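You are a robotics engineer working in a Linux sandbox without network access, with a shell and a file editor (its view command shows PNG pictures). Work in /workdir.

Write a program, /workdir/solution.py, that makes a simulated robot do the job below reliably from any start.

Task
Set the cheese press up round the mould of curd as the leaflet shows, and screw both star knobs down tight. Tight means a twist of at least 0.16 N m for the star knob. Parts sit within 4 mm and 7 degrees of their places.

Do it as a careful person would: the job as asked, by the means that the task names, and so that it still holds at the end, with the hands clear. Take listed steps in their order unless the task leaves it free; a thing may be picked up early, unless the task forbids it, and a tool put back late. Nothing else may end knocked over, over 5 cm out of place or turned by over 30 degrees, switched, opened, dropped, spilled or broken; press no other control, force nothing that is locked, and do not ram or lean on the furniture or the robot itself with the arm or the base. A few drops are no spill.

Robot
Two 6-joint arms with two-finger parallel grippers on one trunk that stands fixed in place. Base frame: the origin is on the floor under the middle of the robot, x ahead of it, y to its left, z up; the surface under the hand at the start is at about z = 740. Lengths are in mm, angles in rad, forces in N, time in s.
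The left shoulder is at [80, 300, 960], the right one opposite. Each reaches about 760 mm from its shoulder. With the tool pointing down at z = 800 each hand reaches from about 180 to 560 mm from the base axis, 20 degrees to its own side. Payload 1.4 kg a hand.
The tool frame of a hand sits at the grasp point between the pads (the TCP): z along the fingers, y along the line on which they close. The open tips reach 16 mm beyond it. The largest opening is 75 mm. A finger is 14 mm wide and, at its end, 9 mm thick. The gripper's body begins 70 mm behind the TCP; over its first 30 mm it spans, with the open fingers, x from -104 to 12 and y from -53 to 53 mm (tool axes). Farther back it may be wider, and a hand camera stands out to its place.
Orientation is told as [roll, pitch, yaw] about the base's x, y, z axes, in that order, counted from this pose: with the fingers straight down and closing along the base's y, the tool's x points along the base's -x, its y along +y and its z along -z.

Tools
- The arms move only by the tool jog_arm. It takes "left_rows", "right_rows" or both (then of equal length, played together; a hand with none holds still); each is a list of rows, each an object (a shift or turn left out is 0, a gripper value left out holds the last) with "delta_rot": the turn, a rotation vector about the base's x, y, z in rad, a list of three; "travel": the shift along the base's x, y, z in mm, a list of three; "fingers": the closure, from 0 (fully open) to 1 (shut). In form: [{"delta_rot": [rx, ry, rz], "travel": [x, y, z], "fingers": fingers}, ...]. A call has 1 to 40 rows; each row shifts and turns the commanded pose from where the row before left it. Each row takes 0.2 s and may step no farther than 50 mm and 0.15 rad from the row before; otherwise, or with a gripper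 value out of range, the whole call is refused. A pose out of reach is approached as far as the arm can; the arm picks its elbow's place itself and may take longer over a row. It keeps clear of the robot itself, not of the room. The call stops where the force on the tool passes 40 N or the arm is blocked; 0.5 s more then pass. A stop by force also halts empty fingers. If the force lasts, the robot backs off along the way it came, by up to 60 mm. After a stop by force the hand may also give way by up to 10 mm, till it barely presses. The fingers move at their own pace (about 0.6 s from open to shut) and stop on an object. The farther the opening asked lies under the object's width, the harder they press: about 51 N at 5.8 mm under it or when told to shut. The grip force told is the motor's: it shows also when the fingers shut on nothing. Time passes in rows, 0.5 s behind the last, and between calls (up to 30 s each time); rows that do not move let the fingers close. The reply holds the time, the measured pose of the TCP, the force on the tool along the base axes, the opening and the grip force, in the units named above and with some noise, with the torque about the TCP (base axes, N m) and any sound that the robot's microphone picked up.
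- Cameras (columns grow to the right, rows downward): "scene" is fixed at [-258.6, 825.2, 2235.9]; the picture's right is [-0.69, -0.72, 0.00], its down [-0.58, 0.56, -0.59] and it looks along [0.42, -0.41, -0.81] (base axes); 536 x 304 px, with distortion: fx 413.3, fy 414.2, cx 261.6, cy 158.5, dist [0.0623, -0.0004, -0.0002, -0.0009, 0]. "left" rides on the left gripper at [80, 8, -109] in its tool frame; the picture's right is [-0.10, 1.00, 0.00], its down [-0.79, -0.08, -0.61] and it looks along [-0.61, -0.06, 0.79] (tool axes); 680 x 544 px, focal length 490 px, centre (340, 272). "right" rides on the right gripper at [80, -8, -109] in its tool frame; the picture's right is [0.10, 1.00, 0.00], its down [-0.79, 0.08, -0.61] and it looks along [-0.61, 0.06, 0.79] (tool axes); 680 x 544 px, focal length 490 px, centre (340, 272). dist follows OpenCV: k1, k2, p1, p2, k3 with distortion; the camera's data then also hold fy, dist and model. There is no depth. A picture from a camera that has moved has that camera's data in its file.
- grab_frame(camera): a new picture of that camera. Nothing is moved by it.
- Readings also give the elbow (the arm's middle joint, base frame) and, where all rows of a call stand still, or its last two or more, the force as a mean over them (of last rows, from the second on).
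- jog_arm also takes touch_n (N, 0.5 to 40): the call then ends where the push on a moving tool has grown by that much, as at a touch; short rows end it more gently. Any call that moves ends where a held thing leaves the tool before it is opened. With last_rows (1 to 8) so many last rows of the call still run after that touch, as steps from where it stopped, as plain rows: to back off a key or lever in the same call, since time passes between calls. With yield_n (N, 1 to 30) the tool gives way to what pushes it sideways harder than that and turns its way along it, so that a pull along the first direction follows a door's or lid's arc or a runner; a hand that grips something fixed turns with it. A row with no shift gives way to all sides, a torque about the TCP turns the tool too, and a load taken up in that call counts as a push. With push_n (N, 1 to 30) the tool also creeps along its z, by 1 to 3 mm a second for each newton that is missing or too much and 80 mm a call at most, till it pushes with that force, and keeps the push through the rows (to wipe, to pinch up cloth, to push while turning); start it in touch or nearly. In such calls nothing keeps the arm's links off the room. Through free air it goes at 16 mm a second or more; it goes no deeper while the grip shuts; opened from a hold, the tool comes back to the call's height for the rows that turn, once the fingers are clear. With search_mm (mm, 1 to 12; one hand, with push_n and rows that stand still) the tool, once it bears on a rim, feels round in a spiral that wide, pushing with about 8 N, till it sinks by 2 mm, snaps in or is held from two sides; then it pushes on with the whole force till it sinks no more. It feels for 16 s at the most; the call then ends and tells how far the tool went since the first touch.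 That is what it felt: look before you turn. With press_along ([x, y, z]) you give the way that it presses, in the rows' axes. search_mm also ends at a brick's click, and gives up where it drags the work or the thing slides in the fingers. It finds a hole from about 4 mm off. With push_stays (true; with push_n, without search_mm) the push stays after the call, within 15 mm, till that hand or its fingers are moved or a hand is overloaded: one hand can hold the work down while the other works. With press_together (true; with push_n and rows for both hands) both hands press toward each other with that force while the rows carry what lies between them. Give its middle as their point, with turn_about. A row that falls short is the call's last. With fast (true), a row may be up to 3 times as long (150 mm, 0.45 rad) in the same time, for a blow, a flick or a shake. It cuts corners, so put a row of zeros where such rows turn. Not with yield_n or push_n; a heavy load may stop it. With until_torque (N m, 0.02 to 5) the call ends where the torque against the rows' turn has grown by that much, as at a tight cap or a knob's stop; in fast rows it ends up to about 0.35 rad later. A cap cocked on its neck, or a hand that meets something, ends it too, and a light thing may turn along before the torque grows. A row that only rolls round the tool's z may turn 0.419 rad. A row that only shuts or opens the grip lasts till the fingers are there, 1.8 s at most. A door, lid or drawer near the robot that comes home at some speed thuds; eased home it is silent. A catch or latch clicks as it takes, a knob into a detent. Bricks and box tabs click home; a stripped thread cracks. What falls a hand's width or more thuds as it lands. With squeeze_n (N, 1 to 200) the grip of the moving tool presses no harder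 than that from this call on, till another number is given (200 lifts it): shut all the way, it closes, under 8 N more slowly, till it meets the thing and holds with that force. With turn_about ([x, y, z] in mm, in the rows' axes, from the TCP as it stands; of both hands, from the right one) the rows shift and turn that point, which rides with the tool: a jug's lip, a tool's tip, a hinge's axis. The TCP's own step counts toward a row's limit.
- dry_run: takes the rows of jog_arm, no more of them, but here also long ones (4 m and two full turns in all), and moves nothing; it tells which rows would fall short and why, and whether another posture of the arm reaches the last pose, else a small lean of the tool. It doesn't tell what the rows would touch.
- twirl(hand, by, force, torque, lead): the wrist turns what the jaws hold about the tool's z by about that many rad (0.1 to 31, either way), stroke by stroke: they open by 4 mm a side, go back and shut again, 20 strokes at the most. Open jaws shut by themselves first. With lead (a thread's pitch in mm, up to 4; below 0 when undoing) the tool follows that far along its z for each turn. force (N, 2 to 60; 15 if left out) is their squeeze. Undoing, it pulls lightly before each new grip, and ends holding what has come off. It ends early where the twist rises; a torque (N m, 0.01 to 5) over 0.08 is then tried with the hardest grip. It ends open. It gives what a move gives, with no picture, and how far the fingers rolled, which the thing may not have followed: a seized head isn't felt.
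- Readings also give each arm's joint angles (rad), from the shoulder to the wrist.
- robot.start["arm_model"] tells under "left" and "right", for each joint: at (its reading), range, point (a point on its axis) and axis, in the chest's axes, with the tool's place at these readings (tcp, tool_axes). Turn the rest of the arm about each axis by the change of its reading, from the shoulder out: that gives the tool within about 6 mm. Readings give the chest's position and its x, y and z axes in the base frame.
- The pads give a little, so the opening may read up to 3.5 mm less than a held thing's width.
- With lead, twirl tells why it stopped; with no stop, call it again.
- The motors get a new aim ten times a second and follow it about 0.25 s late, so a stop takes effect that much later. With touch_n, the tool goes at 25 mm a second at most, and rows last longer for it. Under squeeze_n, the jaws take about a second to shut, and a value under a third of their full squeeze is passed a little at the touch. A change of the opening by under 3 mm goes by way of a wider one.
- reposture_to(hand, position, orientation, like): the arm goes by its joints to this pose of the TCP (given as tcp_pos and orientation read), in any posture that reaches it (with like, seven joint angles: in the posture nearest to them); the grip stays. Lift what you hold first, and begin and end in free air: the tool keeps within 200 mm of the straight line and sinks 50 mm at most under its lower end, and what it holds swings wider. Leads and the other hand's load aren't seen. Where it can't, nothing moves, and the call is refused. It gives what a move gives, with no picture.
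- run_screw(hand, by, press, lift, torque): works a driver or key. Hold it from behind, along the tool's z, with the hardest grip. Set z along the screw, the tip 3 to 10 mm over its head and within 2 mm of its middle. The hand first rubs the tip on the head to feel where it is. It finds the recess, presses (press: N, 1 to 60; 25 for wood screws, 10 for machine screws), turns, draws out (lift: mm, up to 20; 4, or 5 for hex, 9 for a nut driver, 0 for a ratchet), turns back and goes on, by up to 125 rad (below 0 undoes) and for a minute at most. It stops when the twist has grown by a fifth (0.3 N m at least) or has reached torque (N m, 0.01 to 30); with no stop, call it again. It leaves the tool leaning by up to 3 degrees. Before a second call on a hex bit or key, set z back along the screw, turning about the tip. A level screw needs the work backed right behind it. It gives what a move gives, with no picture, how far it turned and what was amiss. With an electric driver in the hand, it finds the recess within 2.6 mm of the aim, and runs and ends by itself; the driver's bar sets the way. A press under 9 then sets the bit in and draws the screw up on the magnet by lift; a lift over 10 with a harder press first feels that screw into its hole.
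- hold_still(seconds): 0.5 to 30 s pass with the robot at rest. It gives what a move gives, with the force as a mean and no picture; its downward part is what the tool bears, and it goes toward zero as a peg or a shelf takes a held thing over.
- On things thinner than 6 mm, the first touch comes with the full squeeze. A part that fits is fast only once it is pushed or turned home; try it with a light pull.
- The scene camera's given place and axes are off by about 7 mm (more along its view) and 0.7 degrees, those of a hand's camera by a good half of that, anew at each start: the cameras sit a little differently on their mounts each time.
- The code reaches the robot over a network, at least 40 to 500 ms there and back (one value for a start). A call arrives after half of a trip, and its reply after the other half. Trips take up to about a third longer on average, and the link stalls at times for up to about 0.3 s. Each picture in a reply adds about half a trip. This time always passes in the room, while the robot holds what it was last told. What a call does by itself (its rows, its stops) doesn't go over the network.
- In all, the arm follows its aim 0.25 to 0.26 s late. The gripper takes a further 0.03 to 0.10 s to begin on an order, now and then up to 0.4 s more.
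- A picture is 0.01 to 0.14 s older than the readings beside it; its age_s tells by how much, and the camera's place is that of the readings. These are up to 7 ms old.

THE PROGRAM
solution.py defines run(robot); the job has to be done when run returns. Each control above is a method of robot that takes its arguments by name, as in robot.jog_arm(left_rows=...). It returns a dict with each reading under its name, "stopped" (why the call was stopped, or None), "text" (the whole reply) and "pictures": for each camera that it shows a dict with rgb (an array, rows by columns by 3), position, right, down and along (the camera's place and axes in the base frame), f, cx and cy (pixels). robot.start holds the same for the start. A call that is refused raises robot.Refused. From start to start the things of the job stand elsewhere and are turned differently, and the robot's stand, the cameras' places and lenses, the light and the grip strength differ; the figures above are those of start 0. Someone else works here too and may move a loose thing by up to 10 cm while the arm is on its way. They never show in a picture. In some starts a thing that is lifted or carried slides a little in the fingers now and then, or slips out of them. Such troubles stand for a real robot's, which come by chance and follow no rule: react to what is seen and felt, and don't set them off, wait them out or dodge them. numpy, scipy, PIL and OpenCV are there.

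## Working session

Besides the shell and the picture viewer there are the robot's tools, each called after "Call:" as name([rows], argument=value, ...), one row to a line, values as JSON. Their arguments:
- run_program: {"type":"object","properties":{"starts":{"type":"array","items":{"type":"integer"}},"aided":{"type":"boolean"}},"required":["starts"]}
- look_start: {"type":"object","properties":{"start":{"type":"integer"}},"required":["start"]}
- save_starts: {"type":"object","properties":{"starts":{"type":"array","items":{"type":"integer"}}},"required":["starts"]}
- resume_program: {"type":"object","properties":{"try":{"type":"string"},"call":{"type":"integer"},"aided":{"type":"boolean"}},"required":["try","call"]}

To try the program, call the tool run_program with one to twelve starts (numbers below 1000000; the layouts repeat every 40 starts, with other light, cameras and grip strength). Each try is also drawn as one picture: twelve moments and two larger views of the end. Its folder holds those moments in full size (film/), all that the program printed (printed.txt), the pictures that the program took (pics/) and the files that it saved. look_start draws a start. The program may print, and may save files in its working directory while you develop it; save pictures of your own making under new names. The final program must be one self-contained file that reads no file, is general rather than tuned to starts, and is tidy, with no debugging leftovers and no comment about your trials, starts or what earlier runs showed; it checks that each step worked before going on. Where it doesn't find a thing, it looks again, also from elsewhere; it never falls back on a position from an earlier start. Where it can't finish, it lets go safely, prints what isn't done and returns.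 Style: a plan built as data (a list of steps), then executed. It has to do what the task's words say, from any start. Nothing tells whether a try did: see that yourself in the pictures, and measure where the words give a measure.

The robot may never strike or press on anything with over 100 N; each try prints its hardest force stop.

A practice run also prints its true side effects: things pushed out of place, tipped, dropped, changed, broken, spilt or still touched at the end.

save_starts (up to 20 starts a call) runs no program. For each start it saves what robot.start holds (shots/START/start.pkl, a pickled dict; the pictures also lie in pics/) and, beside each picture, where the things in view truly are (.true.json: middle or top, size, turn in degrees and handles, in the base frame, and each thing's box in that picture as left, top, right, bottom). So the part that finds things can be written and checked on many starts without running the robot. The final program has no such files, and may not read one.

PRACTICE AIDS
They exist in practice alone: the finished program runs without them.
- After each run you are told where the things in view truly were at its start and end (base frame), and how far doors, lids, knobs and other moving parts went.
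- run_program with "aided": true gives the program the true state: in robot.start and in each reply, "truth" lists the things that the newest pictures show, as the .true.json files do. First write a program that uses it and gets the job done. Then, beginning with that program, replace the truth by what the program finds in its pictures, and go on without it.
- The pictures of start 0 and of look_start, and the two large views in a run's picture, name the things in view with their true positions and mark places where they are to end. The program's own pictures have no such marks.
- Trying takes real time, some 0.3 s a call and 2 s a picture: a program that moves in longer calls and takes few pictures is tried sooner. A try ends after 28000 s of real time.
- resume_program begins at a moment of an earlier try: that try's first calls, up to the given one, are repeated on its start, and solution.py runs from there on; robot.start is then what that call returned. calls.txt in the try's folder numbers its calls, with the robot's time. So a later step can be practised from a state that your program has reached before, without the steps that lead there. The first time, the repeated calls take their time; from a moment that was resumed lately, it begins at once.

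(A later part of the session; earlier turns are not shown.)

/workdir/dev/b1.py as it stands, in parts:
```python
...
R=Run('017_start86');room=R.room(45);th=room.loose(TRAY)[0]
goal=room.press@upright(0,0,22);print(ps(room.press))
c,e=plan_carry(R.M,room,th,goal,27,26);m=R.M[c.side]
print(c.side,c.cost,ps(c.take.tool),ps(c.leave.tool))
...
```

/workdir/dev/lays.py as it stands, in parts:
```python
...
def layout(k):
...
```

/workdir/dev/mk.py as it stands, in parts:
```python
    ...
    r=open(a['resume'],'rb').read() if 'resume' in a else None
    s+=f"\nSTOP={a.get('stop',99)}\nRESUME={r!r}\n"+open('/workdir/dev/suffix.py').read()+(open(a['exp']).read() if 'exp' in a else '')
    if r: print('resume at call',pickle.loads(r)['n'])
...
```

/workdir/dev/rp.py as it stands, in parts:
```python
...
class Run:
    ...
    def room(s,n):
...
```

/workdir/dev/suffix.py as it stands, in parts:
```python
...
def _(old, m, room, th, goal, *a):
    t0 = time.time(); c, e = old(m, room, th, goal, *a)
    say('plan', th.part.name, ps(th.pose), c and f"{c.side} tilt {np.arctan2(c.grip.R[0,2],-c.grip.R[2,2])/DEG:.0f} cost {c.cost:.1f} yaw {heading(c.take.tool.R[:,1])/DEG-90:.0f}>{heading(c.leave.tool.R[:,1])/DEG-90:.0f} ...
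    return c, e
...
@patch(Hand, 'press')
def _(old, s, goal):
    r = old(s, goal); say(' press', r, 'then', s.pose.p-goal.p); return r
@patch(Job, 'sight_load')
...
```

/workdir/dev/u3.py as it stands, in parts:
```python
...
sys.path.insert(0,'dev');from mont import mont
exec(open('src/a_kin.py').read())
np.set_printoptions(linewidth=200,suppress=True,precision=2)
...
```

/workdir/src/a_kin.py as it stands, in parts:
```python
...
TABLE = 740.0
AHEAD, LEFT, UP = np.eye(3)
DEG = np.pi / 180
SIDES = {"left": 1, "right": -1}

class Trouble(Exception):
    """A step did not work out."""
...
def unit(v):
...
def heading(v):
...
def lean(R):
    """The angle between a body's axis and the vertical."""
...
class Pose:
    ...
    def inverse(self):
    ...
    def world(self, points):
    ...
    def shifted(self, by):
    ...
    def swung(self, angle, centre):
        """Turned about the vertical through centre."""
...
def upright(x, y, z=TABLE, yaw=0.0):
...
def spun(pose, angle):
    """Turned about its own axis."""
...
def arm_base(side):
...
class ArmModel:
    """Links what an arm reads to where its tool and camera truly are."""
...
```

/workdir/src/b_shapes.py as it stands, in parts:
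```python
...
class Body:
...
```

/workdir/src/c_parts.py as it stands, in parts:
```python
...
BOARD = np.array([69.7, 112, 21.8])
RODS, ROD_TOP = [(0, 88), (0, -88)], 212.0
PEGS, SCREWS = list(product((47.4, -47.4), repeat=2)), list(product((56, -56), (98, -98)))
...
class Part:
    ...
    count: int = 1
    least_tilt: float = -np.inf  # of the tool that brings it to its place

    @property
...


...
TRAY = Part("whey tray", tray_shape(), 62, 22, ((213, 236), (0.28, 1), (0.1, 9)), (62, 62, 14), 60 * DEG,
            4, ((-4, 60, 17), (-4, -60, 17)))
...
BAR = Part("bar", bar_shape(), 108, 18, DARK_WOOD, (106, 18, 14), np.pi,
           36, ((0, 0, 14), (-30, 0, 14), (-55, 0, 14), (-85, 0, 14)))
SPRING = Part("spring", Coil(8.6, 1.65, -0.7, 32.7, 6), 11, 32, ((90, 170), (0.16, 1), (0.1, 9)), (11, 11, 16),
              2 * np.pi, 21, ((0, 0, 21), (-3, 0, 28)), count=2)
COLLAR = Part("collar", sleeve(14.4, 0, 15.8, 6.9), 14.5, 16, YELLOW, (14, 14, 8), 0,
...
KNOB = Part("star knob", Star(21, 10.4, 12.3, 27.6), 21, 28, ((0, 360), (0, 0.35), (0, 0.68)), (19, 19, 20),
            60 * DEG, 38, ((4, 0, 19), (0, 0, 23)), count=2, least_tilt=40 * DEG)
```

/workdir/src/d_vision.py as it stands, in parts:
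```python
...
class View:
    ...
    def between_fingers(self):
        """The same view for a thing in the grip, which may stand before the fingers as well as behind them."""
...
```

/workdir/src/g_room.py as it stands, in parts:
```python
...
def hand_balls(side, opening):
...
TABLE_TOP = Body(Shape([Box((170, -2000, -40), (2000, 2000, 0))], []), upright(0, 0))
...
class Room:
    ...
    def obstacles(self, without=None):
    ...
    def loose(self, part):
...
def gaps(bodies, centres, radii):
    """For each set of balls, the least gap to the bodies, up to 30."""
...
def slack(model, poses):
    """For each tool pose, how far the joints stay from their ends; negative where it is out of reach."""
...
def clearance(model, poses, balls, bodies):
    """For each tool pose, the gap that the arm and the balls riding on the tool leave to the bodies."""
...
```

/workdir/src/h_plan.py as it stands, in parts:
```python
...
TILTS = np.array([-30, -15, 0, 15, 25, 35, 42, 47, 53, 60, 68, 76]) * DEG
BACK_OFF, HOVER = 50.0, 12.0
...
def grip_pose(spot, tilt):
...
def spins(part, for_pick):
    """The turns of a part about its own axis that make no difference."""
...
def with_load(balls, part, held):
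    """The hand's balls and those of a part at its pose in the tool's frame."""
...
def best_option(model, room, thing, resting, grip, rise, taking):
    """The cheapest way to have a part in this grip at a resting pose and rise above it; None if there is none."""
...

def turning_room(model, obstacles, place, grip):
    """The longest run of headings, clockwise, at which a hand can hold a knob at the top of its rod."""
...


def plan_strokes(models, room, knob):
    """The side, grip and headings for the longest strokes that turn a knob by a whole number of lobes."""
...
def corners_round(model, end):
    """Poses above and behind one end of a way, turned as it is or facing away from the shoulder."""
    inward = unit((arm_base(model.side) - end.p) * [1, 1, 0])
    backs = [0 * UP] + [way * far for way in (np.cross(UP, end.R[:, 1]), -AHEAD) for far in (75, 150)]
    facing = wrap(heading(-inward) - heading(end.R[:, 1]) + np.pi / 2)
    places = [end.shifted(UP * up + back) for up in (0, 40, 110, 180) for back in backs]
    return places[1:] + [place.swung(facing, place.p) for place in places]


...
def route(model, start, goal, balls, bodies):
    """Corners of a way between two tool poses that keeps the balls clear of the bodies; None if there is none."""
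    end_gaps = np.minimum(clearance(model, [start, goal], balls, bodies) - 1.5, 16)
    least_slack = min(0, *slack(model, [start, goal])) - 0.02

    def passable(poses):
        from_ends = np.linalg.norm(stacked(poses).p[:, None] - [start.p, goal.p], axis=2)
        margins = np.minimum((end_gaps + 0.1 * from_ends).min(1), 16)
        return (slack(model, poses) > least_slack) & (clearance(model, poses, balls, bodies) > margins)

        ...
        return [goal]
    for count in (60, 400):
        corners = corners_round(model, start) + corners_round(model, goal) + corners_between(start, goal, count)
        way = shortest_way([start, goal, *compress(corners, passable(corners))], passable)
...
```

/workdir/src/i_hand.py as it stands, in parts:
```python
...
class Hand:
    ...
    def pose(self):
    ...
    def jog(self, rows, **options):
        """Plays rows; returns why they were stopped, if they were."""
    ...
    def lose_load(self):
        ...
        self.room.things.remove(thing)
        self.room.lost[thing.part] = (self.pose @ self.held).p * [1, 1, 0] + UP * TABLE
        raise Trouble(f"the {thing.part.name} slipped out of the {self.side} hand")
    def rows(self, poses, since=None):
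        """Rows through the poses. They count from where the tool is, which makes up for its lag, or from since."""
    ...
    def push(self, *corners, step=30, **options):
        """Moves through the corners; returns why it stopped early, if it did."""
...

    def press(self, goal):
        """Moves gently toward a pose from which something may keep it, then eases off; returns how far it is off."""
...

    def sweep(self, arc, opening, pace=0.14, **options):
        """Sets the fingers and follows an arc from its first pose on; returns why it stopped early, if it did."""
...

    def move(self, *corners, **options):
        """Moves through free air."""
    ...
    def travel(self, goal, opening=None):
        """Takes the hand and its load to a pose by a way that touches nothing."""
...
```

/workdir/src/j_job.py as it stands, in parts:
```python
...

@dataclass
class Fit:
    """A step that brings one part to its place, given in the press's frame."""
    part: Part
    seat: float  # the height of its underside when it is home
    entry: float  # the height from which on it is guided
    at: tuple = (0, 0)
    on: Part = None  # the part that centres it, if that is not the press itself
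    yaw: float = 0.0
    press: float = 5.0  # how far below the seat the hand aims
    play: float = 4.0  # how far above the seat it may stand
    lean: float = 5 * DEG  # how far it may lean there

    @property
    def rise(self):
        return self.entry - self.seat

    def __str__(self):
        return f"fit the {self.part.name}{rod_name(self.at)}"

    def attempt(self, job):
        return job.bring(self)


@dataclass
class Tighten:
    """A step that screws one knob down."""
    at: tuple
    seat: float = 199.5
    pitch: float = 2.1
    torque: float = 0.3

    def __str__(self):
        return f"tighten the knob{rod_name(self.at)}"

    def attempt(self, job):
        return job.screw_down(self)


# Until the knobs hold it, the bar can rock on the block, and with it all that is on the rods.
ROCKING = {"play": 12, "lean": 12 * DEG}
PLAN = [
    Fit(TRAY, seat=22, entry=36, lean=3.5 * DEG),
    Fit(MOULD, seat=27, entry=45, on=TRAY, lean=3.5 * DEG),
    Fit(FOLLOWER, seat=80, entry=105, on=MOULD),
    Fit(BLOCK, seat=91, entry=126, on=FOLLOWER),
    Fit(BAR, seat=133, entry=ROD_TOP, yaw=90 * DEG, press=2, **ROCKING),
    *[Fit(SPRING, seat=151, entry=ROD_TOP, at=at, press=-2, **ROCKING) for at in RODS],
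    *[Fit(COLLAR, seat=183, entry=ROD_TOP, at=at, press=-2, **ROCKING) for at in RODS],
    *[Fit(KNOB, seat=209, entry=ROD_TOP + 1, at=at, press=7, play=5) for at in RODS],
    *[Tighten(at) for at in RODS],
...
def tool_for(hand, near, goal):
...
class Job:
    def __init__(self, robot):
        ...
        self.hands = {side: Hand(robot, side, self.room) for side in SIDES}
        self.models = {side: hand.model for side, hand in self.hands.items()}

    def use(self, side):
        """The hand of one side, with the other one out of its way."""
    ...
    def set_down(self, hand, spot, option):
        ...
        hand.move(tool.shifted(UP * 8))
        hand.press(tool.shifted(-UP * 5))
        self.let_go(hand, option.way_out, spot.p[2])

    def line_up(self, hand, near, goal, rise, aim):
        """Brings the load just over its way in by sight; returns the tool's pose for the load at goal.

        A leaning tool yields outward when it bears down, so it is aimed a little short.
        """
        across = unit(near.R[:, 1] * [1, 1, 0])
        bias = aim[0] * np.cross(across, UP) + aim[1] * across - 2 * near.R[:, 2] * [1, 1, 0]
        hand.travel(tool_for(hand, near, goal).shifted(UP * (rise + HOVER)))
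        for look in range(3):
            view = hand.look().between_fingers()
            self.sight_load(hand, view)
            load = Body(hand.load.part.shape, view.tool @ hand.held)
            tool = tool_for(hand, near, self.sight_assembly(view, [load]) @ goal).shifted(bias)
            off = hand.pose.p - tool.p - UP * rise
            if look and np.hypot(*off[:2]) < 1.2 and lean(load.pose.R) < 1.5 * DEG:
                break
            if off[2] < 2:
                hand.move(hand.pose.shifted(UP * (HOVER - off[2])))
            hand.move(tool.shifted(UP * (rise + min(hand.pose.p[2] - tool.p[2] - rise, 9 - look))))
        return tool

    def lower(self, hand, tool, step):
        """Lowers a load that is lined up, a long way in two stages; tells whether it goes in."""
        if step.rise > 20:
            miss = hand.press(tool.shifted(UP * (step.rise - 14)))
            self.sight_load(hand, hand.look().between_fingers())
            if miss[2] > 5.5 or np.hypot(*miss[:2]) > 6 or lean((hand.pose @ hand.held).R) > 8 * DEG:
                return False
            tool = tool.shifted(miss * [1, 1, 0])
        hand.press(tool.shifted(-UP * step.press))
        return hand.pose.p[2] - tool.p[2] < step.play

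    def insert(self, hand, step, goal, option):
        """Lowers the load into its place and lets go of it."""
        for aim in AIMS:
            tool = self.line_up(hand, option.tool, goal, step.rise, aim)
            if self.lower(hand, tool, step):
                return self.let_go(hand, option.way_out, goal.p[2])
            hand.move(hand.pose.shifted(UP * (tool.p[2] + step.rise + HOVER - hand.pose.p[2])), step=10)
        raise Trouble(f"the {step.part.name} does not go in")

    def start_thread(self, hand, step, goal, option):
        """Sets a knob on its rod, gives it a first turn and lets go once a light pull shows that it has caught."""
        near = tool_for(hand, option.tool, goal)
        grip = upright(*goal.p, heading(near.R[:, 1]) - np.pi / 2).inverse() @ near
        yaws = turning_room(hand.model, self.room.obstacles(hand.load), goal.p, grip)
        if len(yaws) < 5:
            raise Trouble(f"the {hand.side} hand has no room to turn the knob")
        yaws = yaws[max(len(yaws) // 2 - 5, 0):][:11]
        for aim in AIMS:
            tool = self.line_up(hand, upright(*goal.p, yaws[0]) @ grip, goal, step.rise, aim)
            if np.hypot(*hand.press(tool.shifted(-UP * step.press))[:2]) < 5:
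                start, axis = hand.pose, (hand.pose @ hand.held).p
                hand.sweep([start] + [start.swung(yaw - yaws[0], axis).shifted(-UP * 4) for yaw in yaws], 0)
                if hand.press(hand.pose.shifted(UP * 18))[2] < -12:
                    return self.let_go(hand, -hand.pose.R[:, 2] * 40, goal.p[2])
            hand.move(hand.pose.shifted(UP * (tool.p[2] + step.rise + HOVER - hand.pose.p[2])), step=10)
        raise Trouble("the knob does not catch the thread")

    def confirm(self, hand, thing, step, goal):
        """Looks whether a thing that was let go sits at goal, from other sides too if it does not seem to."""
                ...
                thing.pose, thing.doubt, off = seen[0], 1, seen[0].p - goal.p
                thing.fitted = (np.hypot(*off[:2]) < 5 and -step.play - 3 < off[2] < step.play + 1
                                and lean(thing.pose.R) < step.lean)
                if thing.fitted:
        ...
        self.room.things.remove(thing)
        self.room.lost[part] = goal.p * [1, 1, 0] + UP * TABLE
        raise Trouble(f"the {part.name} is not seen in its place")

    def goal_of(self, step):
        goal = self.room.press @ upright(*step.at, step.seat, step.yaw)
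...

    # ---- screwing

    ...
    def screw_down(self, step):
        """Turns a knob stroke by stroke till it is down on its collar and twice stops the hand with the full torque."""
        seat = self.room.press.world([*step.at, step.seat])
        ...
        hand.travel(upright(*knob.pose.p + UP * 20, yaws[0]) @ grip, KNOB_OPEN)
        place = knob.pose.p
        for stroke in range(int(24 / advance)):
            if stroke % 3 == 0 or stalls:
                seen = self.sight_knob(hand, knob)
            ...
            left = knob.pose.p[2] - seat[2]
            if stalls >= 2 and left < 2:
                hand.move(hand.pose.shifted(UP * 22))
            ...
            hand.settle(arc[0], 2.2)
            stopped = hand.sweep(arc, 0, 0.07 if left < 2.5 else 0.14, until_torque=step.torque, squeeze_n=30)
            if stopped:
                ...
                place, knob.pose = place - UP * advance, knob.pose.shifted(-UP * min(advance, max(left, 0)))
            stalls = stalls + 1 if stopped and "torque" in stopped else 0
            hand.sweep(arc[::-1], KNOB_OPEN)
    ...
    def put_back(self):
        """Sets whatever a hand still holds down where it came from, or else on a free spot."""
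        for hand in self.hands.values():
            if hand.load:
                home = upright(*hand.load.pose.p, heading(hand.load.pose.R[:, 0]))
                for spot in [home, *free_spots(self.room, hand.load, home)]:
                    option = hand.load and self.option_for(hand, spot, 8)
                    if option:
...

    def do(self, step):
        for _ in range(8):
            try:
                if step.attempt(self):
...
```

```bash
cd /workdir; python - <<'EOF'
def sub(path, *pairs):
    s=open(path).read()
    for a,b in pairs:
        assert s.count(a)==1,(path,s.count(a),a)
        s=s.replace(a,b)
    open(path,'w').write(s)
open('dev/ed.py','w').write('''def sub(path, *pairs):
    s=open(path).read()
    for a,b in pairs:
        assert s.count(a)==1,(path,s.count(a),a)
        s=s.replace(a,b)
    open(path,'w').write(s)
def between(path,a,b,new):
    s=open(path).read();i=s.index(a);j=s.index(b,i) if b else len(s)
    open(path,'w').write(s[:i]+new+s[j:])
''')
from dev.ed import between
between('src/i_hand.py','    def press(self','    def sweep(self','''    def press(self, goal, tries=2):
        """Moves gently toward a pose from which something may keep it, then eases off; returns how far it is off.

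        The joints' friction can hold the tool back as a touch does, but not on a second try.
        """
        strain = np.zeros(3)
        for _ in range(tries):
            stopped = self.push(goal, step=4, touch_n=15)
            miss = self.pose.p - goal.p
            strain = 0 * miss if stopped else strain + miss
            if abs(miss[2]) < 3:
                return miss
        self.jog(self.rows([goal.shifted(0.7 * strain)], goal))
        return miss

''')
sub('src/j_job.py',
("hand.press(hand.pose.shifted(UP * 18))[2] < -12","hand.press(hand.pose.shifted(UP * 20), tries=1)[2] < -15"),
("np.hypot(*hand.press(tool.shifted(-UP * step.press))[:2]) < 5","np.hypot(*hand.press(tool.shifted(-UP * step.press), tries=1)[:2]) < 5"),
)
between('src/j_job.py','    def line_up(self','    def start_thread(self','''    def line_up(self, hand, near, goal, rise, aim):
        """Brings the load just over its way in by sight; returns the tool's pose for the load at goal.

        A leaning tool yields outward when it bears down, so it stops a little short.
        """
        across = unit(near.R[:, 1] * LEVEL)
        bias = aim[0] * np.cross(across, UP) + aim[1] * across - 2 * near.R[:, 2] * LEVEL
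        hand.travel(tool_for(hand, near, goal).shifted(UP * (rise + HOVER)))
        for look in range(3):
            view = hand.look().between_fingers()
            self.sight_load(hand, view)
            load = Body(hand.load.part.shape, view.tool @ hand.held)
            tool = tool_for(hand, near, self.sight_assembly(view, [load]) @ goal)
            off = hand.pose.p - tool.p - bias - UP * rise
            if look and np.hypot(*off[:2]) < 1.2 and lean(load.pose.R) < 1.5 * DEG:
                break
            if off[2] < 2:
                hand.move(hand.pose.shifted(UP * (HOVER - off[2])))
            hand.move(tool.shifted(bias + UP * min(hand.pose.p[2] - tool.p[2], rise + 9 - look)))
        return tool

    def lower(self, hand, tool, step):
        """Lowers a load that is lined up, a long way in two stages; tells whether it goes in."""
        if step.rise > 20:
            miss = hand.press(hand.at_height(tool.p[2] + step.rise - 14))
            self.sight_load(hand, hand.look().between_fingers())
            if miss[2] > 6 or np.hypot(*miss[:2]) > 6 or lean((hand.pose @ hand.held).R) > 8 * DEG:
                return False
        hand.press(hand.at_height(tool.p[2] - step.press))
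        return hand.pose.p[2] - tool.p[2] < step.play[1]

    def insert(self, hand, step, goal, option):
        """Lowers the load into its place, shifts it to the very middle and lets go of it."""
        way_in = self.way_in(step, goal)
        for aim in AIMS:
            tool = self.line_up(hand, option.tool, way_in, step.rise, aim)
            if self.lower(hand, tool, step):
                for _ in range(2):
                    off = (hand.pose.p - tool.p + way_in.p - goal.p) * LEVEL
                    if step.entry < ROD_TOP and np.linalg.norm(off) > 1:
                        hand.push(hand.pose.shifted(-off), touch_n=15)
                return self.let_go(hand, option.way_out, goal.p[2])
            hand.move(hand.at_height(tool.p[2] + step.rise + HOVER), step=10)
        raise Trouble(f"the {step.part.name} does not go in")

''')
between('src/j_job.py','    def start_thread(self','    def confirm(self','''    def start_thread(self, hand, step, goal, option):
        """Sets a knob on its rod, gives it a first turn and lets go once a light pull shows that it has caught."""
        near = tool_for(hand, option.tool, goal)
        grip = upright(*goal.p, heading(near.R[:, 1]) - np.pi / 2).inverse() @ near
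        yaws = turning_room(hand.model, self.room.obstacles(hand.load), goal.p, grip)
        if len(yaws) < 5:
            raise Trouble(f"the {hand.side} hand has no room to turn the knob")
        yaws = yaws[max(len(yaws) // 2 - 5, 0):][:11]
        for aim in AIMS:
            tool = self.line_up(hand, upright(*goal.p, yaws[0]) @ grip, goal, step.rise, aim)
            if np.hypot(*hand.press(hand.at_height(tool.p[2] - step.press), tries=1)[:2]) < 5:
                start, axis = hand.pose, (hand.pose @ hand.held).p
                hand.sweep([start] + [start.swung(yaw - yaws[0], axis).shifted(-UP * 4) for yaw in yaws], 0)
                if hand.press(hand.pose.shifted(UP * 20), tries=1)[2] < -15:
                    return self.let_go(hand, -hand.pose.R[:, 2] * 40, goal.p[2])
            hand.move(hand.at_height(tool.p[2] + step.rise + HOVER), step=10)
        raise Trouble("the knob does not catch the thread")

''')
sub('src/j_job.py',
('''                thing.fitted = (np.hypot(*off[:2]) < 5 and -step.play - 3 < off[2] < step.play + 1
                                and lean(thing.pose.R) < step.lean)''',
'''                thing.fitted = all(np.less([np.hypot(*off[:2]), abs(off[2]), lean(thing.pose.R)], step.play))'''),
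('''    play: float = 4.0  # how far above the seat it may stand
    lean: float = 5 * DEG  # how far it may lean there
''','''    play: tuple = (3.2, 4.5, 3.5 * DEG)  # how far it may be off sideways and in height, and lean
'''),
('ROCKING = {"play": 12, "lean": 12 * DEG}','ROCKING = (6, 13, 12 * DEG)'),
("entry=36, lean=3.5 * DEG","entry=36"),("on=TRAY, lean=3.5 * DEG","on=TRAY"),
("Fit(BAR, seat=133, entry=ROD_TOP, yaw=90 * DEG, press=2, **ROCKING)","Fit(BAR, seat=BLOCK_TOP, entry=ROD_TOP, yaw=90 * DEG, press=0, play=ROCKING)"),
("seat=151, entry=ROD_TOP, at=at, press=-2, **ROCKING","seat=151, entry=ROD_TOP, at=at, press=-2, play=ROCKING"),
("seat=183, entry=ROD_TOP, at=at, press=-2, **ROCKING","seat=183, entry=ROD_TOP, at=at, press=-2, play=ROCKING"),
("press=7, play=5)","press=7, play=(6, 6, 6 * DEG))"),
("press: float = 5.0","press: float = 3.0"),
("hand.press(tool.shifted(-UP * 5))","hand.press(tool.shifted(-UP * 3))"),
("goal.p * [1, 1, 0] + UP * TABLE","goal.p * LEVEL + UP * TABLE"),
)
between('src/j_job.py','    def goal_of(self','    # ---- screwing','''    def way_in(self, step, goal):
        """The goal, moved some way toward the part that will guide the load there."""
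        guides = [thing.pose.p for thing in self.room.things if thing.fitted and thing.part is step.on]
        return goal.shifted((np.mean([goal.p, *guides], axis=0) - goal.p) * LEVEL)

    def bring(self, step):
        """Carries a part one stage on its way; tells whether it is in its place now."""
        goal, thing = self.room.press @ upright(*step.at, step.seat, step.yaw), self.find(step)
        in_press, rise = np.linalg.norm((thing.pose.p - goal.p)[:2]) < 20, step.rise + HOVER
        lift = max(goal.p[2] + rise - thing.pose.p[2], 10) if in_press else 27
        carry, end = plan_carry(self.models, self.room, thing, goal, lift, rise, self.tried)
        if not carry:
            thing.doubt += 3
            raise Trouble(f"no hand can bring the {step.part.name} to its place")
        hand = self.use(carry.side)
        if not self.take(hand, thing, carry.take, lift):
            raise Trouble(f"the {step.part.name} has slid in the fingers")
        self.tried.append(carry.manner)
        if end is not goal:
            self.set_down(hand, end, self.option_for(hand, end, 8) or carry.leave)
            return False
        option = self.option_for(hand, goal, step.rise) or carry.leave
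        (self.start_thread if step.part is KNOB else self.insert)(hand, step, goal, option)
        self.confirm(hand, thing, step, goal)
        return True

''')
sub('src/j_job.py',
('''        self.models = {side: hand.model for side, hand in self.hands.items()}
''','''        self.models = {side: hand.model for side, hand in self.hands.items()}
        self.tried = []  # the manners in which the part of the present step was carried
'''),
('''    def do(self, step):
''','''    def do(self, step):
        self.tried = []
'''),
('''                home = upright(*hand.load.pose.p, heading(hand.load.pose.R[:, 0]))
                for spot in [home, *free_spots(self.room, hand.load, home)]:
''','''                home = upright(*hand.load.pose.p[:2], yaw=heading(hand.load.pose.R[:, 0]))
                for spot in [home] * int(hand.load.pose.p[2] < TABLE + 10) + free_spots(self.room, hand.load):
'''),
('''"""Sets whatever a hand still holds down where it came from, or else on a free spot."""''','''"""Sets whatever a hand still holds down where it lay on the table, or else on a free spot."""'''),
('''            if stalls >= 2 and left < 2:''','''            if stalls >= 2 and left < 5:'''),
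("0.07 if left < 2.5 else 0.14","0.07 if left < 4.5 else 0.14"),
('''            stopped = hand.sweep(arc, 0, 0.07 if left < 4.5 else 0.14, until_torque=step.torque, squeeze_n=30)
            if stopped:
                turned_to = np.argmin([hand.off(pose) + np.linalg.norm(pose.R - hand.pose.R) * 100 for pose in arc])
                arc = [*arc[:max(turned_to, 1)], hand.pose]
''','''            stopped = hand.sweep(arc, 0, 0.07 if left < 4.5 else 0.14, until_torque=step.torque, squeeze_n=30)
            if stopped:
                turned_to = np.argmin([np.linalg.norm(pose.R - hand.pose.R) for pose in arc])
                arc = [*arc[:max(turned_to, 1)], hand.pose]
'''),
('''stalls = stalls + 1 if stopped and "torque" in stopped else 0''','''stalls = stalls + 1 if stopped and "torque" in stopped and len(arc) < 5 else 0'''),
('''            if stroke % 3 == 0 or stalls:''','''            if stroke % 3 == 0 or stopped:'''),
('''        place = knob.pose.p
''','''        place, stopped = knob.pose.p, None
'''),
('''"""Turns a knob stroke by stroke till it is down on its collar and twice stops the hand with the full torque."""''','''"""Turns a knob stroke by stroke till it is down on its collar and twice withstands the full torque."""'''),
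)
sub('src/i_hand.py',
("(self.pose @ self.held).p * [1, 1, 0]","(self.pose @ self.held).p * LEVEL"),
('''    def move(self, *corners''','''    def at_height(self, z):
        return self.pose.shifted(UP * (z - self.pose.p[2]))

    def move(self, *corners'''))
sub('src/a_kin.py',("AHEAD, LEFT, UP = np.eye(3)\n","AHEAD, LEFT, UP = np.eye(3)\nLEVEL = AHEAD + LEFT  # as a factor, it keeps the level part of a vector\n"))
sub('src/c_parts.py',("RODS, ROD_TOP = [(0, 88), (0, -88)], 212.0","RODS, ROD_TOP, BLOCK_TOP = [(0, 88), (0, -88)], 212.0, 133.0"),
("    least_tilt: float = -np.inf  # of the tool that brings it to its place\n",""),(", count=2, least_tilt=40 * DEG)",", count=2)"))
between('src/h_plan.py','@dataclass\nclass Carry:','def turning_room','''@dataclass
class Carry:
    """One hand takes a part in one grip and leaves it somewhere else."""
    cost: float
    manner: tuple  # the side, the spot that is gripped, and the tool's tilt
    take: Option
    leave: Option

    @property
    def side(self):
        return self.manner[0]


def options_at(models, room, thing, resting, rise):
    """A function that tells how a part can be taken or left at a resting pose in each manner."""
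    @lru_cache(None)
    def option(side, spot, tilt, taking):
        grip = grip_pose(spot, tilt)
        if thing.part is KNOB and not taking and resting.p[2] > TABLE + BLOCK_TOP:
            if tilt < 40 * DEG or len(turning_room(models[side], room.obstacles(thing), resting.p, grip)) < 8:
                return None
        return best_option(models[side], room, thing, resting, grip, rise, taking)

    return option


def best_carry(part, source, goal, tried):
    """The cheapest carry between two places; what is like the manners already tried costs more."""
    def bother(manner):
        likeness = sum(a == b for other in tried for a, b in zip(manner, other))
        return 0.6 * abs(manner[2] - 20 * DEG) + 0.4 * part.grips.index(manner[1]) + 0.4 * likeness

    best = None
    for manner in sorted(product(SIDES, part.grips, TILTS), key=bother):
        take = (not best or bother(manner) < best.cost) and source(*manner, True)
        leave = take and goal(*manner, False)
        if leave and (not best or bother(manner) + take.cost + leave.cost < best.cost):
            best = Carry(bother(manner) + take.cost + leave.cost, manner, take, leave)
    return best


def free_spots(room, thing):
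    """Resting poses where a part can be set down between two grips, the handiest first."""
    if thing.part is BAR:
        return [room.press @ upright(0, 0, BLOCK_TOP, yaw) for yaw in np.arange(-45, 46, 15) * DEG]
    places = room.press.world(list(product(np.arange(-160, 121, 20), np.arange(-360, 361, 20), [0])))
    gap = gaps(room.obstacles(thing), places[:, None] + UP * 12, np.array([thing.part.radius + 25]))
    score = np.linalg.norm(places - (thing.pose.p + [400, 0, TABLE]) / 2, axis=1) - 5 * gap + np.where(gap < 0, np.inf, 0)
    spots = []
    while len(spots) < 10 and np.isfinite(score.min()):
        spots.append(upright(*places[score.argmin()]))
        score[np.linalg.norm(places - spots[-1].p, axis=1) < 60] = np.inf
    return spots


def plan_carry(models, room, thing, goal, lift, rise, tried):
    """The next carry that brings a part toward its goal, and where it ends; both None if there is no way."""
    source, end = options_at(models, room, thing, thing.pose, lift), options_at(models, room, thing, goal, rise)
    direct = best_carry(thing.part, source, end, tried)
    cost, best = (direct.cost, (direct, goal)) if direct else (np.inf, (None, None))
    for spot in free_spots(room, thing):
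        if cost < 4 + len(tried):
            break
        between = options_at(models, room, thing, spot, 20)
        first = best_carry(thing.part, source, between, tried)
        second = first and best_carry(thing.part, between, end, tried)
        if second and max(first.cost, second.cost) + 1.5 < cost:
            cost, best = max(first.cost, second.cost) + 1.5, (first, spot)
    return best


''')
sub('src/h_plan.py',
("inward = unit((arm_base(model.side) - end.p) * [1, 1, 0])","inward = unit((arm_base(model.side) - end.p) * LEVEL)"),
("for up in (0, 40, 110, 180) for","for up in (0, 40, 110, 160, 190) for"),
('''    end_gaps = np.minimum(clearance(model, [start, goal], balls, bodies) - 1.5, 16)
''','''    end_gaps, margin = clearance(model, [start, goal], balls, bodies) - 1.5, 16
'''),
("np.minimum((end_gaps + 0.1 * from_ends).min(1), 16)","np.minimum((end_gaps + 0.1 * from_ends).min(1), margin)"),
("    for count in (60, 400):\n","    for count, margin in ((60, 16), (400, 14), (200, 8)):\n"),
)
sub('dev/suffix.py',
("tilt {np.arctan2(c.grip.R[0,2],-c.grip.R[2,2])/DEG:.0f} cost","tilt {c.manner[2]/DEG:.0f} at {c.manner[1]} cost"),
("def _(old, s, goal):\n    r = old(s, goal)","def _(old, s, goal, **k):\n    r = old(s, goal, **k)"))
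EOF
cd dev; export OMP_NUM_THREADS=1; sed -i 's/27,26);m/27,26,[]);c.grip=grip_pose(*c.manner[1:]);m/' b1.py; python b1.py; cat u14.py
```

```text
[403.5  44.4 740. ] y-0.2 l0.0
left 1.8332961008078494 [340.5 343.1 763.6] y155.3 l165.0 [457.7  71.2 785.5] y109.8 l165.0
gaps [27.05 11.78] slack [0.45 0.79]
[  0.   0. 180.] [11.78 11.78 12.7  19.86 21.56 21.56 21.8  21.86 21.86 21.86 23.98 30.  ] [75. 70. 65. 60. 55. 49. 44. 38. 32. 25. 18. 10.]
[-50.86 141.11  40.  ] [  8.07  -6.21  -9.72 -13.49 -11.99  -9.97 -12.01 -13.49 -11.48  -8.92] [81. 82. 83. 84. 84. 84. 83. 83. 82. 81.]
[-150.    0.   40.] [  0.34 -10.78  -5.91   8.06  13.75  13.47  19.29  29.12  30.    26.72] [82. 85. 87. 88. 89. 91. 91. 89. 84. 80.]
[Pose(p=array([ 406.82,  212.28, 1001.5 ]), R=array([[-0.33,  0.94,  0.09],
       [ 0.91,  0.34, -0.24],
       [-0.26,  0.  , -0.97]])), Pose(p=array([ 457.68,   71.17, 1001.5 ]), R=array([[-0.33,  0.94,  0.09],
       [ 0.91,  0.34, -0.24],
       [-0.26,  0.  , -0.97]])), Pose(p=array([457.68,  71.17, 811.5 ]), R=array([[-0.33,  0.94,  0.09],
       [ 0.91,  0.34, -0.24],
       [-0.26,  0.  , -0.97]]))] 16.017877101898193
from fin import *
exec(open('dev/lays.py').read())
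M={s:ArmModel(s) for s in SIDES}
def test(k,only=None):
    room=layout(k);out=[];t0=time.time()
    for i,step in enumerate(PLAN):
        part=step.part;goal=room.press@upright(*step.at,step.seat,step.yaw);c=room.loose(part);rise=step.entry-step.seat
        if not c: continue
        th=max(c,key=lambda t:t.pose.p[1]);s=part.name.split()[-1][:4]
        for it in range(3 if only is None or i in only else 0):
            ca,end=plan_carry(M,room,th,goal,rise+HOVER)
            if not ca: s+=f' FAIL{th.pose.p[:2]}';break
            b=with_load(hand_balls(ca.side,part.width),part,ca.grip.inverse())
            r=route(M[ca.side],ca.take.tool.shifted(UP*25),ca.leave.tool.shifted(UP*(rise+HOVER if end is goal else 20)),b,room.obstacles(th)+[TABLE_TOP])
            s+=f" {ca.side[0]}{np.arctan2(ca.grip.R[0,2],-ca.grip.R[2,2])/DEG:.0f}/{ca.cost:.1f}"+('' if r else ' NOROUTE');th.pose=ca.leave.tool@ca.grip.inverse()
            if end is goal:break
        th.pose=goal;th.fitted=True
        if only is None or i in only: out.append(s)
    print(k,room.press.p[:2],'|'.join(out),round(time.time()-t0),flush=True)
if __name__=='__main__':
    only=eval(sys.argv[1])
    for k in map(int,sys.argv[2:]): test(k,only)
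```

```bash
cd /workdir; export OMP_NUM_THREADS=1; cat > dev/u14.py <<'EOF'
from fin import *
exec(open('dev/lays.py').read())
M={s:ArmModel(s) for s in SIDES}
def test(k,only=None):
    room=layout(k);out=[];t0=time.time()
    for i,step in enumerate(PLAN[:11]):
        part=step.part;goal=room.press@upright(*step.at,step.seat,step.yaw);c=room.loose(part);rise=step.entry-step.seat
        if not c: continue
        th=max(c,key=lambda t:t.pose.p[1]);s=part.name.split()[-1][:4];tried=[]
        for it in range(3 if only is None or i in only else 0):
            lift=max(goal.p[2]+rise+HOVER-th.pose.p[2],10) if np.linalg.norm((th.pose.p-goal.p)[:2])<20 else 27
            ca,end=plan_carry(M,room,th,goal,lift,rise+HOVER,tried)
            if not ca: s+=f' FAIL{th.pose.p[:2]}';break
            grip=grip_pose(*ca.manner[1:]);b=with_load(hand_balls(ca.side,part.width),part,grip.inverse());tried.append(ca.manner)
            r=route(M[ca.side],ca.take.tool.shifted(UP*lift),ca.leave.tool.shifted(UP*(rise+HOVER if end is goal else 16)),b,room.obstacles(th)+[TABLE_TOP])
            s+=f" {ca.side[0]}{ca.manner[2]/DEG:.0f}/{ca.cost:.1f}"+('' if r else ' NOROUTE');th.pose=ca.leave.tool@grip.inverse()
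            if end is goal:break
        th.pose=goal;th.fitted=True
        if only is None or i in only: out.append(s)
    for th in room.things:
        if th.part is KNOB: sd,g,y=plan_strokes(M,room,th);out.append(f'{sd[0]}{len(y)}')
    print(k,room.press.p[:2],'|'.join(out),round(time.time()-t0),flush=True)
if __name__=='__main__':
    only=eval(sys.argv[1])
    for k in map(int,sys.argv[2:]): test(k,only)
EOF
(python dev/u14.py None $(seq 0 2 39) > dev/u14a.txt 2>&1 &) ; timeout 570 python dev/u14.py None $(seq 1 2 39) > dev/u14b.txt 2>&1; sort -n dev/u14a.txt dev/u14b.txt
```

```text
0 [554.  95.] tray l15/2.2|moul l47/0.8|foll l42/0.3|bloc l35/1.7|bar r35/1.5 r68/3.2|spri l35/1.1|spri l53/1.3|coll l42/1.3|coll l47/1.3|knob l42/0.4|knob r47/0.3|l9|l17 39
1 [554.  -5.] tray FAIL[437. 212.]|moul l47/0.7|foll l35/0.2|bloc l42/1.8|bar r25/1.0 r68/3.5|spri r42/1.2 l35/1.2|spri r35/1.1|coll l35/1.2|coll r35/1.4|knob l53/2.1|knob r42/0.3|r17|l17 44
2 [454.  95.] tray l15/2.3|moul l25/0.5|foll l15/0.1|bloc l35/1.7|bar r42/2.0|spri l25/0.9|spri l35/1.2|coll l25/1.5|coll r35/1.2|knob l42/0.3|knob r42/0.4|r17|l17 33
3 [454.  95.] tray l15/2.2|moul l35/0.6|foll l15/0.1|bloc l15/1.3|bar r35/2.5|spri l25/0.9|spri l25/1.1|coll r42/0.8 l25/1.3|coll l25/1.1|knob l53/1.9|knob r42/0.4|r17|l17 44
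4 [454. -55.] tray l15/2.1|moul l25/0.6|foll l25/0.1|bloc l25/1.8|bar r35/2.6|spri l25/1.0|spri r25/1.0|coll l25/1.0|coll r25/1.1|knob l53/0.4|knob r42/0.3|r17|l17 37
5 [454.  -5.] tray l15/2.2|moul l25/0.6|foll l25/0.1|bloc l25/1.5|bar l35/2.0|spri l47/1.3|spri r25/1.2|coll r42/1.3|coll r25/1.1|knob r42/0.3|knob r47/0.4|l17|r17 34
6 [404.  45.] tray l15/2.3|moul l47/0.7|foll l15/0.1|bloc l15/1.4|bar l25/1.7|spri l25/1.1|spri l35/1.2|coll l15/1.9|coll r47/1.4|knob r42/0.3|knob l53/0.5|l17|l17 41
7 [ 504. -105.] tray r15/2.0|moul l35/0.7|foll l42/0.3|bloc r47/1.9|bar l35/1.3 l60/2.6|spri r35/1.2|spri r25/1.1|coll r35/1.2|coll r25/1.1|knob r42/0.6|knob r47/0.3|r17|l17 36
8 [504.  -5.] tray l15/2.2|moul l42/0.7|foll l53/0.4|bloc l35/1.9|bar l35/2.3 l47/2.6|spri l35/1.2|spri r25/1.0|coll l35/1.2|coll r25/1.1|knob r53/1.1|knob r42/0.3|l17|r17 38
9 [ 504. -105.] tray r15/1.8|moul l35/0.9|foll r47/0.3|bloc l42/1.8|bar l35/1.5 l60/2.6|spri r35/1.5|spri r25/0.9|coll r47/1.4|coll r25/1.0|knob r42/0.3|knob r47/0.4|l17|r17 37
10 [454. -55.] tray l15/2.3|moul l42/0.7|foll l25/0.1|bloc l25/1.6|bar l35/2.0|spri r35/1.1|spri r25/0.9|coll l25/1.1|coll r25/1.0|knob l42/0.5|knob r42/0.3|l17|r17 31
11 [ 454. -105.] tray l15/2.5|moul r47/0.5|foll l35/0.3|bloc l35/1.8|bar l42/2.1|spri l35/1.1|spri r15/0.9|coll r25/1.4|coll r15/0.9|knob r42/0.7|knob r42/0.7|l17|r17 35
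12 [554.  45.] tray l15/2.2|moul l42/0.7|foll l35/0.2|bloc l35/1.9|bar r35/1.3 r68/3.2|spri l35/1.1|spri r42/1.2|coll l47/1.3|knob r53/1.0 l42/0.3|knob r42/0.3|l17|r17 45
13 [554.  45.] tray l15/2.2|moul l42/0.6|foll l35/0.2|bloc l35/1.7|bar l35/2.9 r68/3.0|spri l35/1.1|spri r42/1.2|coll l42/1.3|knob l47/0.5|knob r42/0.4|l17|r17 43
14 [454. -55.] tray r15/1.8|moul l42/0.7|foll l25/0.1|bloc l35/1.7|bar l35/2.0|spri r35/3.1|spri r25/1.1|coll r35/1.5|coll r15/1.3|knob r47/0.5|knob r42/0.3|r17|l17 26
15 [ 504. -105.] tray r15/1.8|moul r47/0.3|foll l60/0.6|bloc l42/1.8|bar r15/1.7 l68/2.3|spri r35/1.1|spri r25/0.9|coll r35/1.3|coll r25/1.0|knob r42/0.4|knob r47/0.3|r17|l17 28
16 [504.  -5.] tray l15/2.2|moul l47/0.7|foll l25/0.2|bloc l35/1.7|bar l47/2.5|spri r47/1.7|spri r25/1.0|coll l25/1.1|coll r25/1.1|knob r47/0.5|knob r42/0.4|l17|r17 28
17 [454.  45.] tray l15/2.2|moul l25/0.6|foll l35/0.2|bloc l15/1.3|bar r35/2.1|spri l25/0.9|spri r25/0.9|coll l25/1.0|coll r25/1.1|knob r47/0.5|knob l42/0.4|l17|r17 33
18 [554. -55.] tray FAIL[544. 152.]|moul l60/1.9|foll l42/0.3|bloc l60/2.8|bar l35/1.4 l68/3.2|spri l42/1.2|spri r35/1.1|coll r47/1.4|coll r35/1.2|knob r53/0.9|knob r42/0.3|l17|r17 57
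19 [454.  45.] tray l15/2.2|moul l42/0.7|foll l15/0.1|bloc l15/1.3|bar r35/2.3|spri l25/0.9|spri r25/1.1|coll l25/1.1|coll r25/1.0|knob l53/0.5|knob r42/0.5|l17|r17 31
20 [504.  45.] tray l15/2.1|moul l35/0.6|foll l25/0.1|bloc l25/1.5|bar l47/3.2|spri l25/1.0|spri l42/1.2|coll l35/1.6|coll r35/1.2|knob l42/0.3|knob r42/0.3|l17|r17 29
21 [ 554. -105.] tray l15/0.1 r15/3.4|moul l60/1.8|foll l53/0.4|bloc l53/1.9|bar l47/1.6 l68/3.2|spri r42/1.2|spri r35/1.1|coll r42/1.3|coll r35/1.2|knob r47/0.3|knob r42/0.3|l9|r17 41
22 [504.  -5.] tray l15/2.2|moul l35/0.7|foll l25/0.2|bloc l35/1.7|bar l47/2.4|spri r47/2.3|spri r25/1.0|coll l42/1.7|coll r25/1.1|knob r47/0.7|knob r42/0.3|r17|l17 24
23 [404.  45.] tray l15/2.4|moul l25/0.6|foll l25/0.1|bloc l15/1.3|bar l25/1.8|spri r42/1.8|spri l35/1.2|coll r42/1.3|coll r25/1.2|knob r42/0.4|knob r42/0.6|l17|l17 34
24 [454. -55.] tray r15/1.9|moul l25/0.5|foll l25/0.1|bloc l25/1.6|bar r35/2.5|spri r35/1.1|spri r25/1.1|coll r35/1.3|coll r25/1.0|knob r42/0.8|knob r42/0.3|l17|r17 31
25 [454.  45.] tray l15/2.2|moul l42/0.7|foll l15/0.1|bloc l15/1.3|bar r35/2.1|spri r47/4.0|spri r25/1.2|coll l42/1.3|coll r25/1.0|knob r47/0.4|knob r42/0.5|r17|l17 29
26 [504.  45.] tray l15/2.2|moul l25/0.6|foll l47/0.5|bloc l25/1.5|bar l47/3.1|spri r53/1.8|spri r35/1.1|coll r53/2.0|coll r35/1.5|knob l42/0.3|knob r42/0.2|r17|l17 31
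27 [504.  45.] tray l15/2.2|moul l35/0.6|foll l25/0.1|bloc l35/1.7|bar l47/3.2|spri r53/1.9|spri r35/1.1|coll l53/1.7|coll r35/1.2|knob r53/2.4 l42/0.3|knob r42/0.3|l17|r17 30
28 [454.  -5.] tray l15/2.2|moul l25/0.6|foll l25/0.1|bloc l25/1.6|bar l35/2.8|spri l35/1.2|spri l42/1.2|coll l25/1.1|coll r25/1.3|knob r42/0.3|knob r47/0.4|r17|l17 30
29 [504.  45.] tray l15/2.2|moul l35/0.6|foll l35/0.2|bloc l25/1.5|bar r47/2.5|spri l25/1.2|spri r35/1.1|coll l25/1.0|coll r35/1.2|knob l42/0.3|knob r42/0.3|l17|r17 28
30 [504.  -5.] tray l15/2.2|moul l42/0.7|foll l25/0.2|bloc l35/1.7|bar l47/2.3|spri r47/1.4|spri r25/1.0|coll r47/2.0|coll r25/1.1|knob r47/0.3|knob r42/0.4|r17|l17 20
```

```bash
cd /workdir; sleep 100; export OMP_NUM_THREADS=1; sort -n dev/u14a.txt dev/u14b.txt | tail -n +32; cat > dev/b2.py <<'EOF'
from fin import *
exec(open('dev/lays.py').read())
M={s:ArmModel(s) for s in SIDES}
for k in (1,18,21,0):
    room=layout(k);th=room.loose(TRAY)[0];goal=room.press@upright(0,0,22);print(k,room.press.p,'leaf',room.fixtures[3].pose.p-room.press.p)
    src,end=options_at(M,room,th,th.pose,27),options_at(M,room,th,goal,26)
    for m in product(SIDES,TRAY.grips,TILTS):
        a,b=src(*m,True),end(*m,False)
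        if b or (a and m[2]==15*DEG): print('  ',m[0],m[1],round(m[2]/DEG),a and round(a.cost,1),b and (round(b.cost,1),round(heading(b.tool.R[:,1])/DEG-90)))
EOF
python dev/b2.py
```

```text
32 [504. -55.] tray l15/2.7|moul l35/0.6|foll l35/0.2|bloc r47/1.8|bar l47/2.8|spri l35/1.1|spri r25/0.9|coll l42/1.3|coll r25/1.1|knob r42/0.7|knob r42/0.5|r17|l17 32
34 [ 504. -105.] tray r15/2.4|moul l35/0.7|foll l42/0.4|bloc r42/1.8|bar l35/1.5 l60/2.6|spri r35/1.6|spri r25/0.9|coll r35/1.2|coll r25/1.0|knob r42/0.3|knob r47/0.3|r17|l17 39
36 [454.  45.] tray l15/2.2|moul l42/0.7|foll l25/0.1|bloc l15/1.3|bar l42/2.4|spri r47/1.3|spri r25/0.9|coll r47/1.7|coll r25/1.3|knob l42/0.3|knob l42/0.2|r17|l17 31
1 [554.  -5. 740.] leaf [  82.63 -115.95    0.  ]
   left (-4, 60, 17) 15 0.1 None
   left (-4, -60, 17) 15 0.0 None
   right (-4, 60, 17) 15 None (np.float64(2.8), -260)
18 [554. -55. 740.] leaf [  92.63 -127.95    0.  ]
   left (-4, 60, 17) 15 0.0 None
   left (-4, -60, 17) 15 0.1 None
   right (-4, 60, 17) 15 None (np.float64(1.7), 80)
   right (-4, -60, 17) 15 None (np.float64(2.2), -70)
21 [ 554. -105.  740.] leaf [  93.5 -150.     0. ]
   left (-4, 60, 17) 15 0.0 None
   left (-4, -60, 17) 15 0.0 None
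   right (-4, 60, 17) 15 None (np.float64(1.7), 80)
   right (-4, -60, 17) 15 None (np.float64(2.1), -70)
0 [554.  95. 740.] leaf [  93.5 -150.     0. ]
   left (-4, 60, 17) 15 0.0 (np.float64(2.1), 70)
   left (-4, -60, 17) 15 0.0 (np.float64(1.7), -80)
```

```bash
cd /workdir; export OMP_NUM_THREADS=1; cat > dev/b2.py <<'EOF'
from fin import *
exec(open('dev/lays.py').read())
M={s:ArmModel(s) for s in SIDES}
for k in (1,18,21):
    room=layout(k);th=room.loose(TRAY)[0];goal=room.press@upright(0,0,22);print(k,room.press.p,[(t.part.name[:4],*t.pose.p[:2].astype(int).tolist()) for t in room.things])
    src,end=options_at(M,room,th,th.pose,27),options_at(M,room,th,goal,26)
    for sp in free_spots(room,th):
        bt=options_at(M,room,th,sp,20);a,b=best_carry(TRAY,src,bt,[]),best_carry(TRAY,bt,end,[])
        print('  ',sp.p,a and round(a.cost,1),b and round(b.cost,1))
    for sd in SIDES:
      for tilt in (0,8,15,20,25,35):
        for spot in TRAY.grips:
            grip=grip_pose(spot,tilt*DEG);tools=[spun(goal,s)@grip for s in spins(TRAY,False)]
            e=np.minimum(slack(M[sd],tools),slack(M[sd],[t.shifted(UP*26) for t in tools]));g=clearance(M[sd],tools,hand_balls(sd,14),room.obstacles(th))
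            own=clearance(M[sd],tools[:1],hand_balls(sd,14),[Body(TRAY.shape,goal)])
            ok=[(i*10,round(e[i],2),round(g[i])) for i in range(36) if e[i]>0 and g[i]>0]
            if k==1 and ok: print(sd,tilt,spot,own,str(ok).replace('np.float64',''))
EOF
python dev/b2.py
```

```text
1 [554.  -5. 740.] [('whey', 437, 212), ('moul', 693, 212), ('foll', 587, 346), ('push', 557, 207), ('bar', 419, 25), ('spri', 544, -148), ('coll', 579, -367), ('spri', 464, -171), ('coll', 400, -157), ('star', 555, -302), ('star', 457, -267)]
   [394. 235. 740.] 0.1 None
   [414. 295. 740.] 0.1 None
   [414. 355. 740.] 0.2 None
   [ 394. -365.  740.] None 2.9
left 20 (-4, -60, 17) [0.81] [(250, (0.03), 6), (260, (0.12), 6), (270, (0.16), 6), (280, (0.16), 6), (290, (0.13), 6), (300, (0.06), 4)]
left 25 (-4, -60, 17) [0.46] [(250, (0.08), 6), (260, (0.22), 6), (270, (0.3), 6), (280, (0.34), 6), (290, (0.34), 6), (300, (0.31), 6)]
left 35 (-4, -60, 17) [0.04] [(270, (0.51), 5), (280, (0.6), 5), (290, (0.64), 5), (300, (0.65), 5)]
right 15 (-4, 60, 17) [1.24] [(80, (0.02), 6), (90, (0.06), 6), (100, (0.07), 6), (110, (0.04), 6)]
right 20 (-4, 60, 17) [0.81] [(60, (0.14), 4), (70, (0.2), 6), (80, (0.23), 6), (90, (0.22), 6), (100, (0.18), 6), (110, (0.1), 6)]
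right 25 (-4, 60, 17) [0.46] [(60, (0.37), 6), (70, (0.39), 6), (80, (0.38), 6), (90, (0.34), 6), (100, (0.27), 6), (110, (0.14), 6)]
right 35 (-4, 60, 17) [0.04] [(60, (0.69), 5), (70, (0.68), 5), (80, (0.63), 5), (90, (0.54), 5)]
18 [554. -55. 740.] [('whey', 544, 152), ('moul', 736, 124), ('foll', 527, 313), ('push', 766, 245), ('bar', 426, -39), ('spri', 429, -181), ('coll', 447, -255), ('spri', 493, -342), ('coll', 573, -371), ('star', 586, -213), ('star', 513, -269)]
   [434. 185. 740.] 0.1 None
   [494. 165. 740.] 0.1 None
   [554. 165. 740.] 0.1 None
   [394. 245. 740.] 0.1 None
   [614. 205. 740.] 0.2 None
   [394. 305. 740.] 0.2 None
   [654. 285. 740.] None None
   [ 394. -395.  740.] None 1.8
21 [ 554. -105.  740.] [('whey', 449, 145), ('moul', 701, 71), ('foll', 580, 276), ('push', 592, 102), ('bar', 416, -87), ('spri', 520, -353), ('coll', 398, -441), ('spri', 552, -444), ('coll', 433, -382), ('star', 419, -253), ('star', 580, -327)]
   [434. 135. 740.] 0.1 2.6
   [434. 195. 740.] 0.1 None
   [494. 175. 740.] 0.1 None
   [434. 255. 740.] 0.2 None
```

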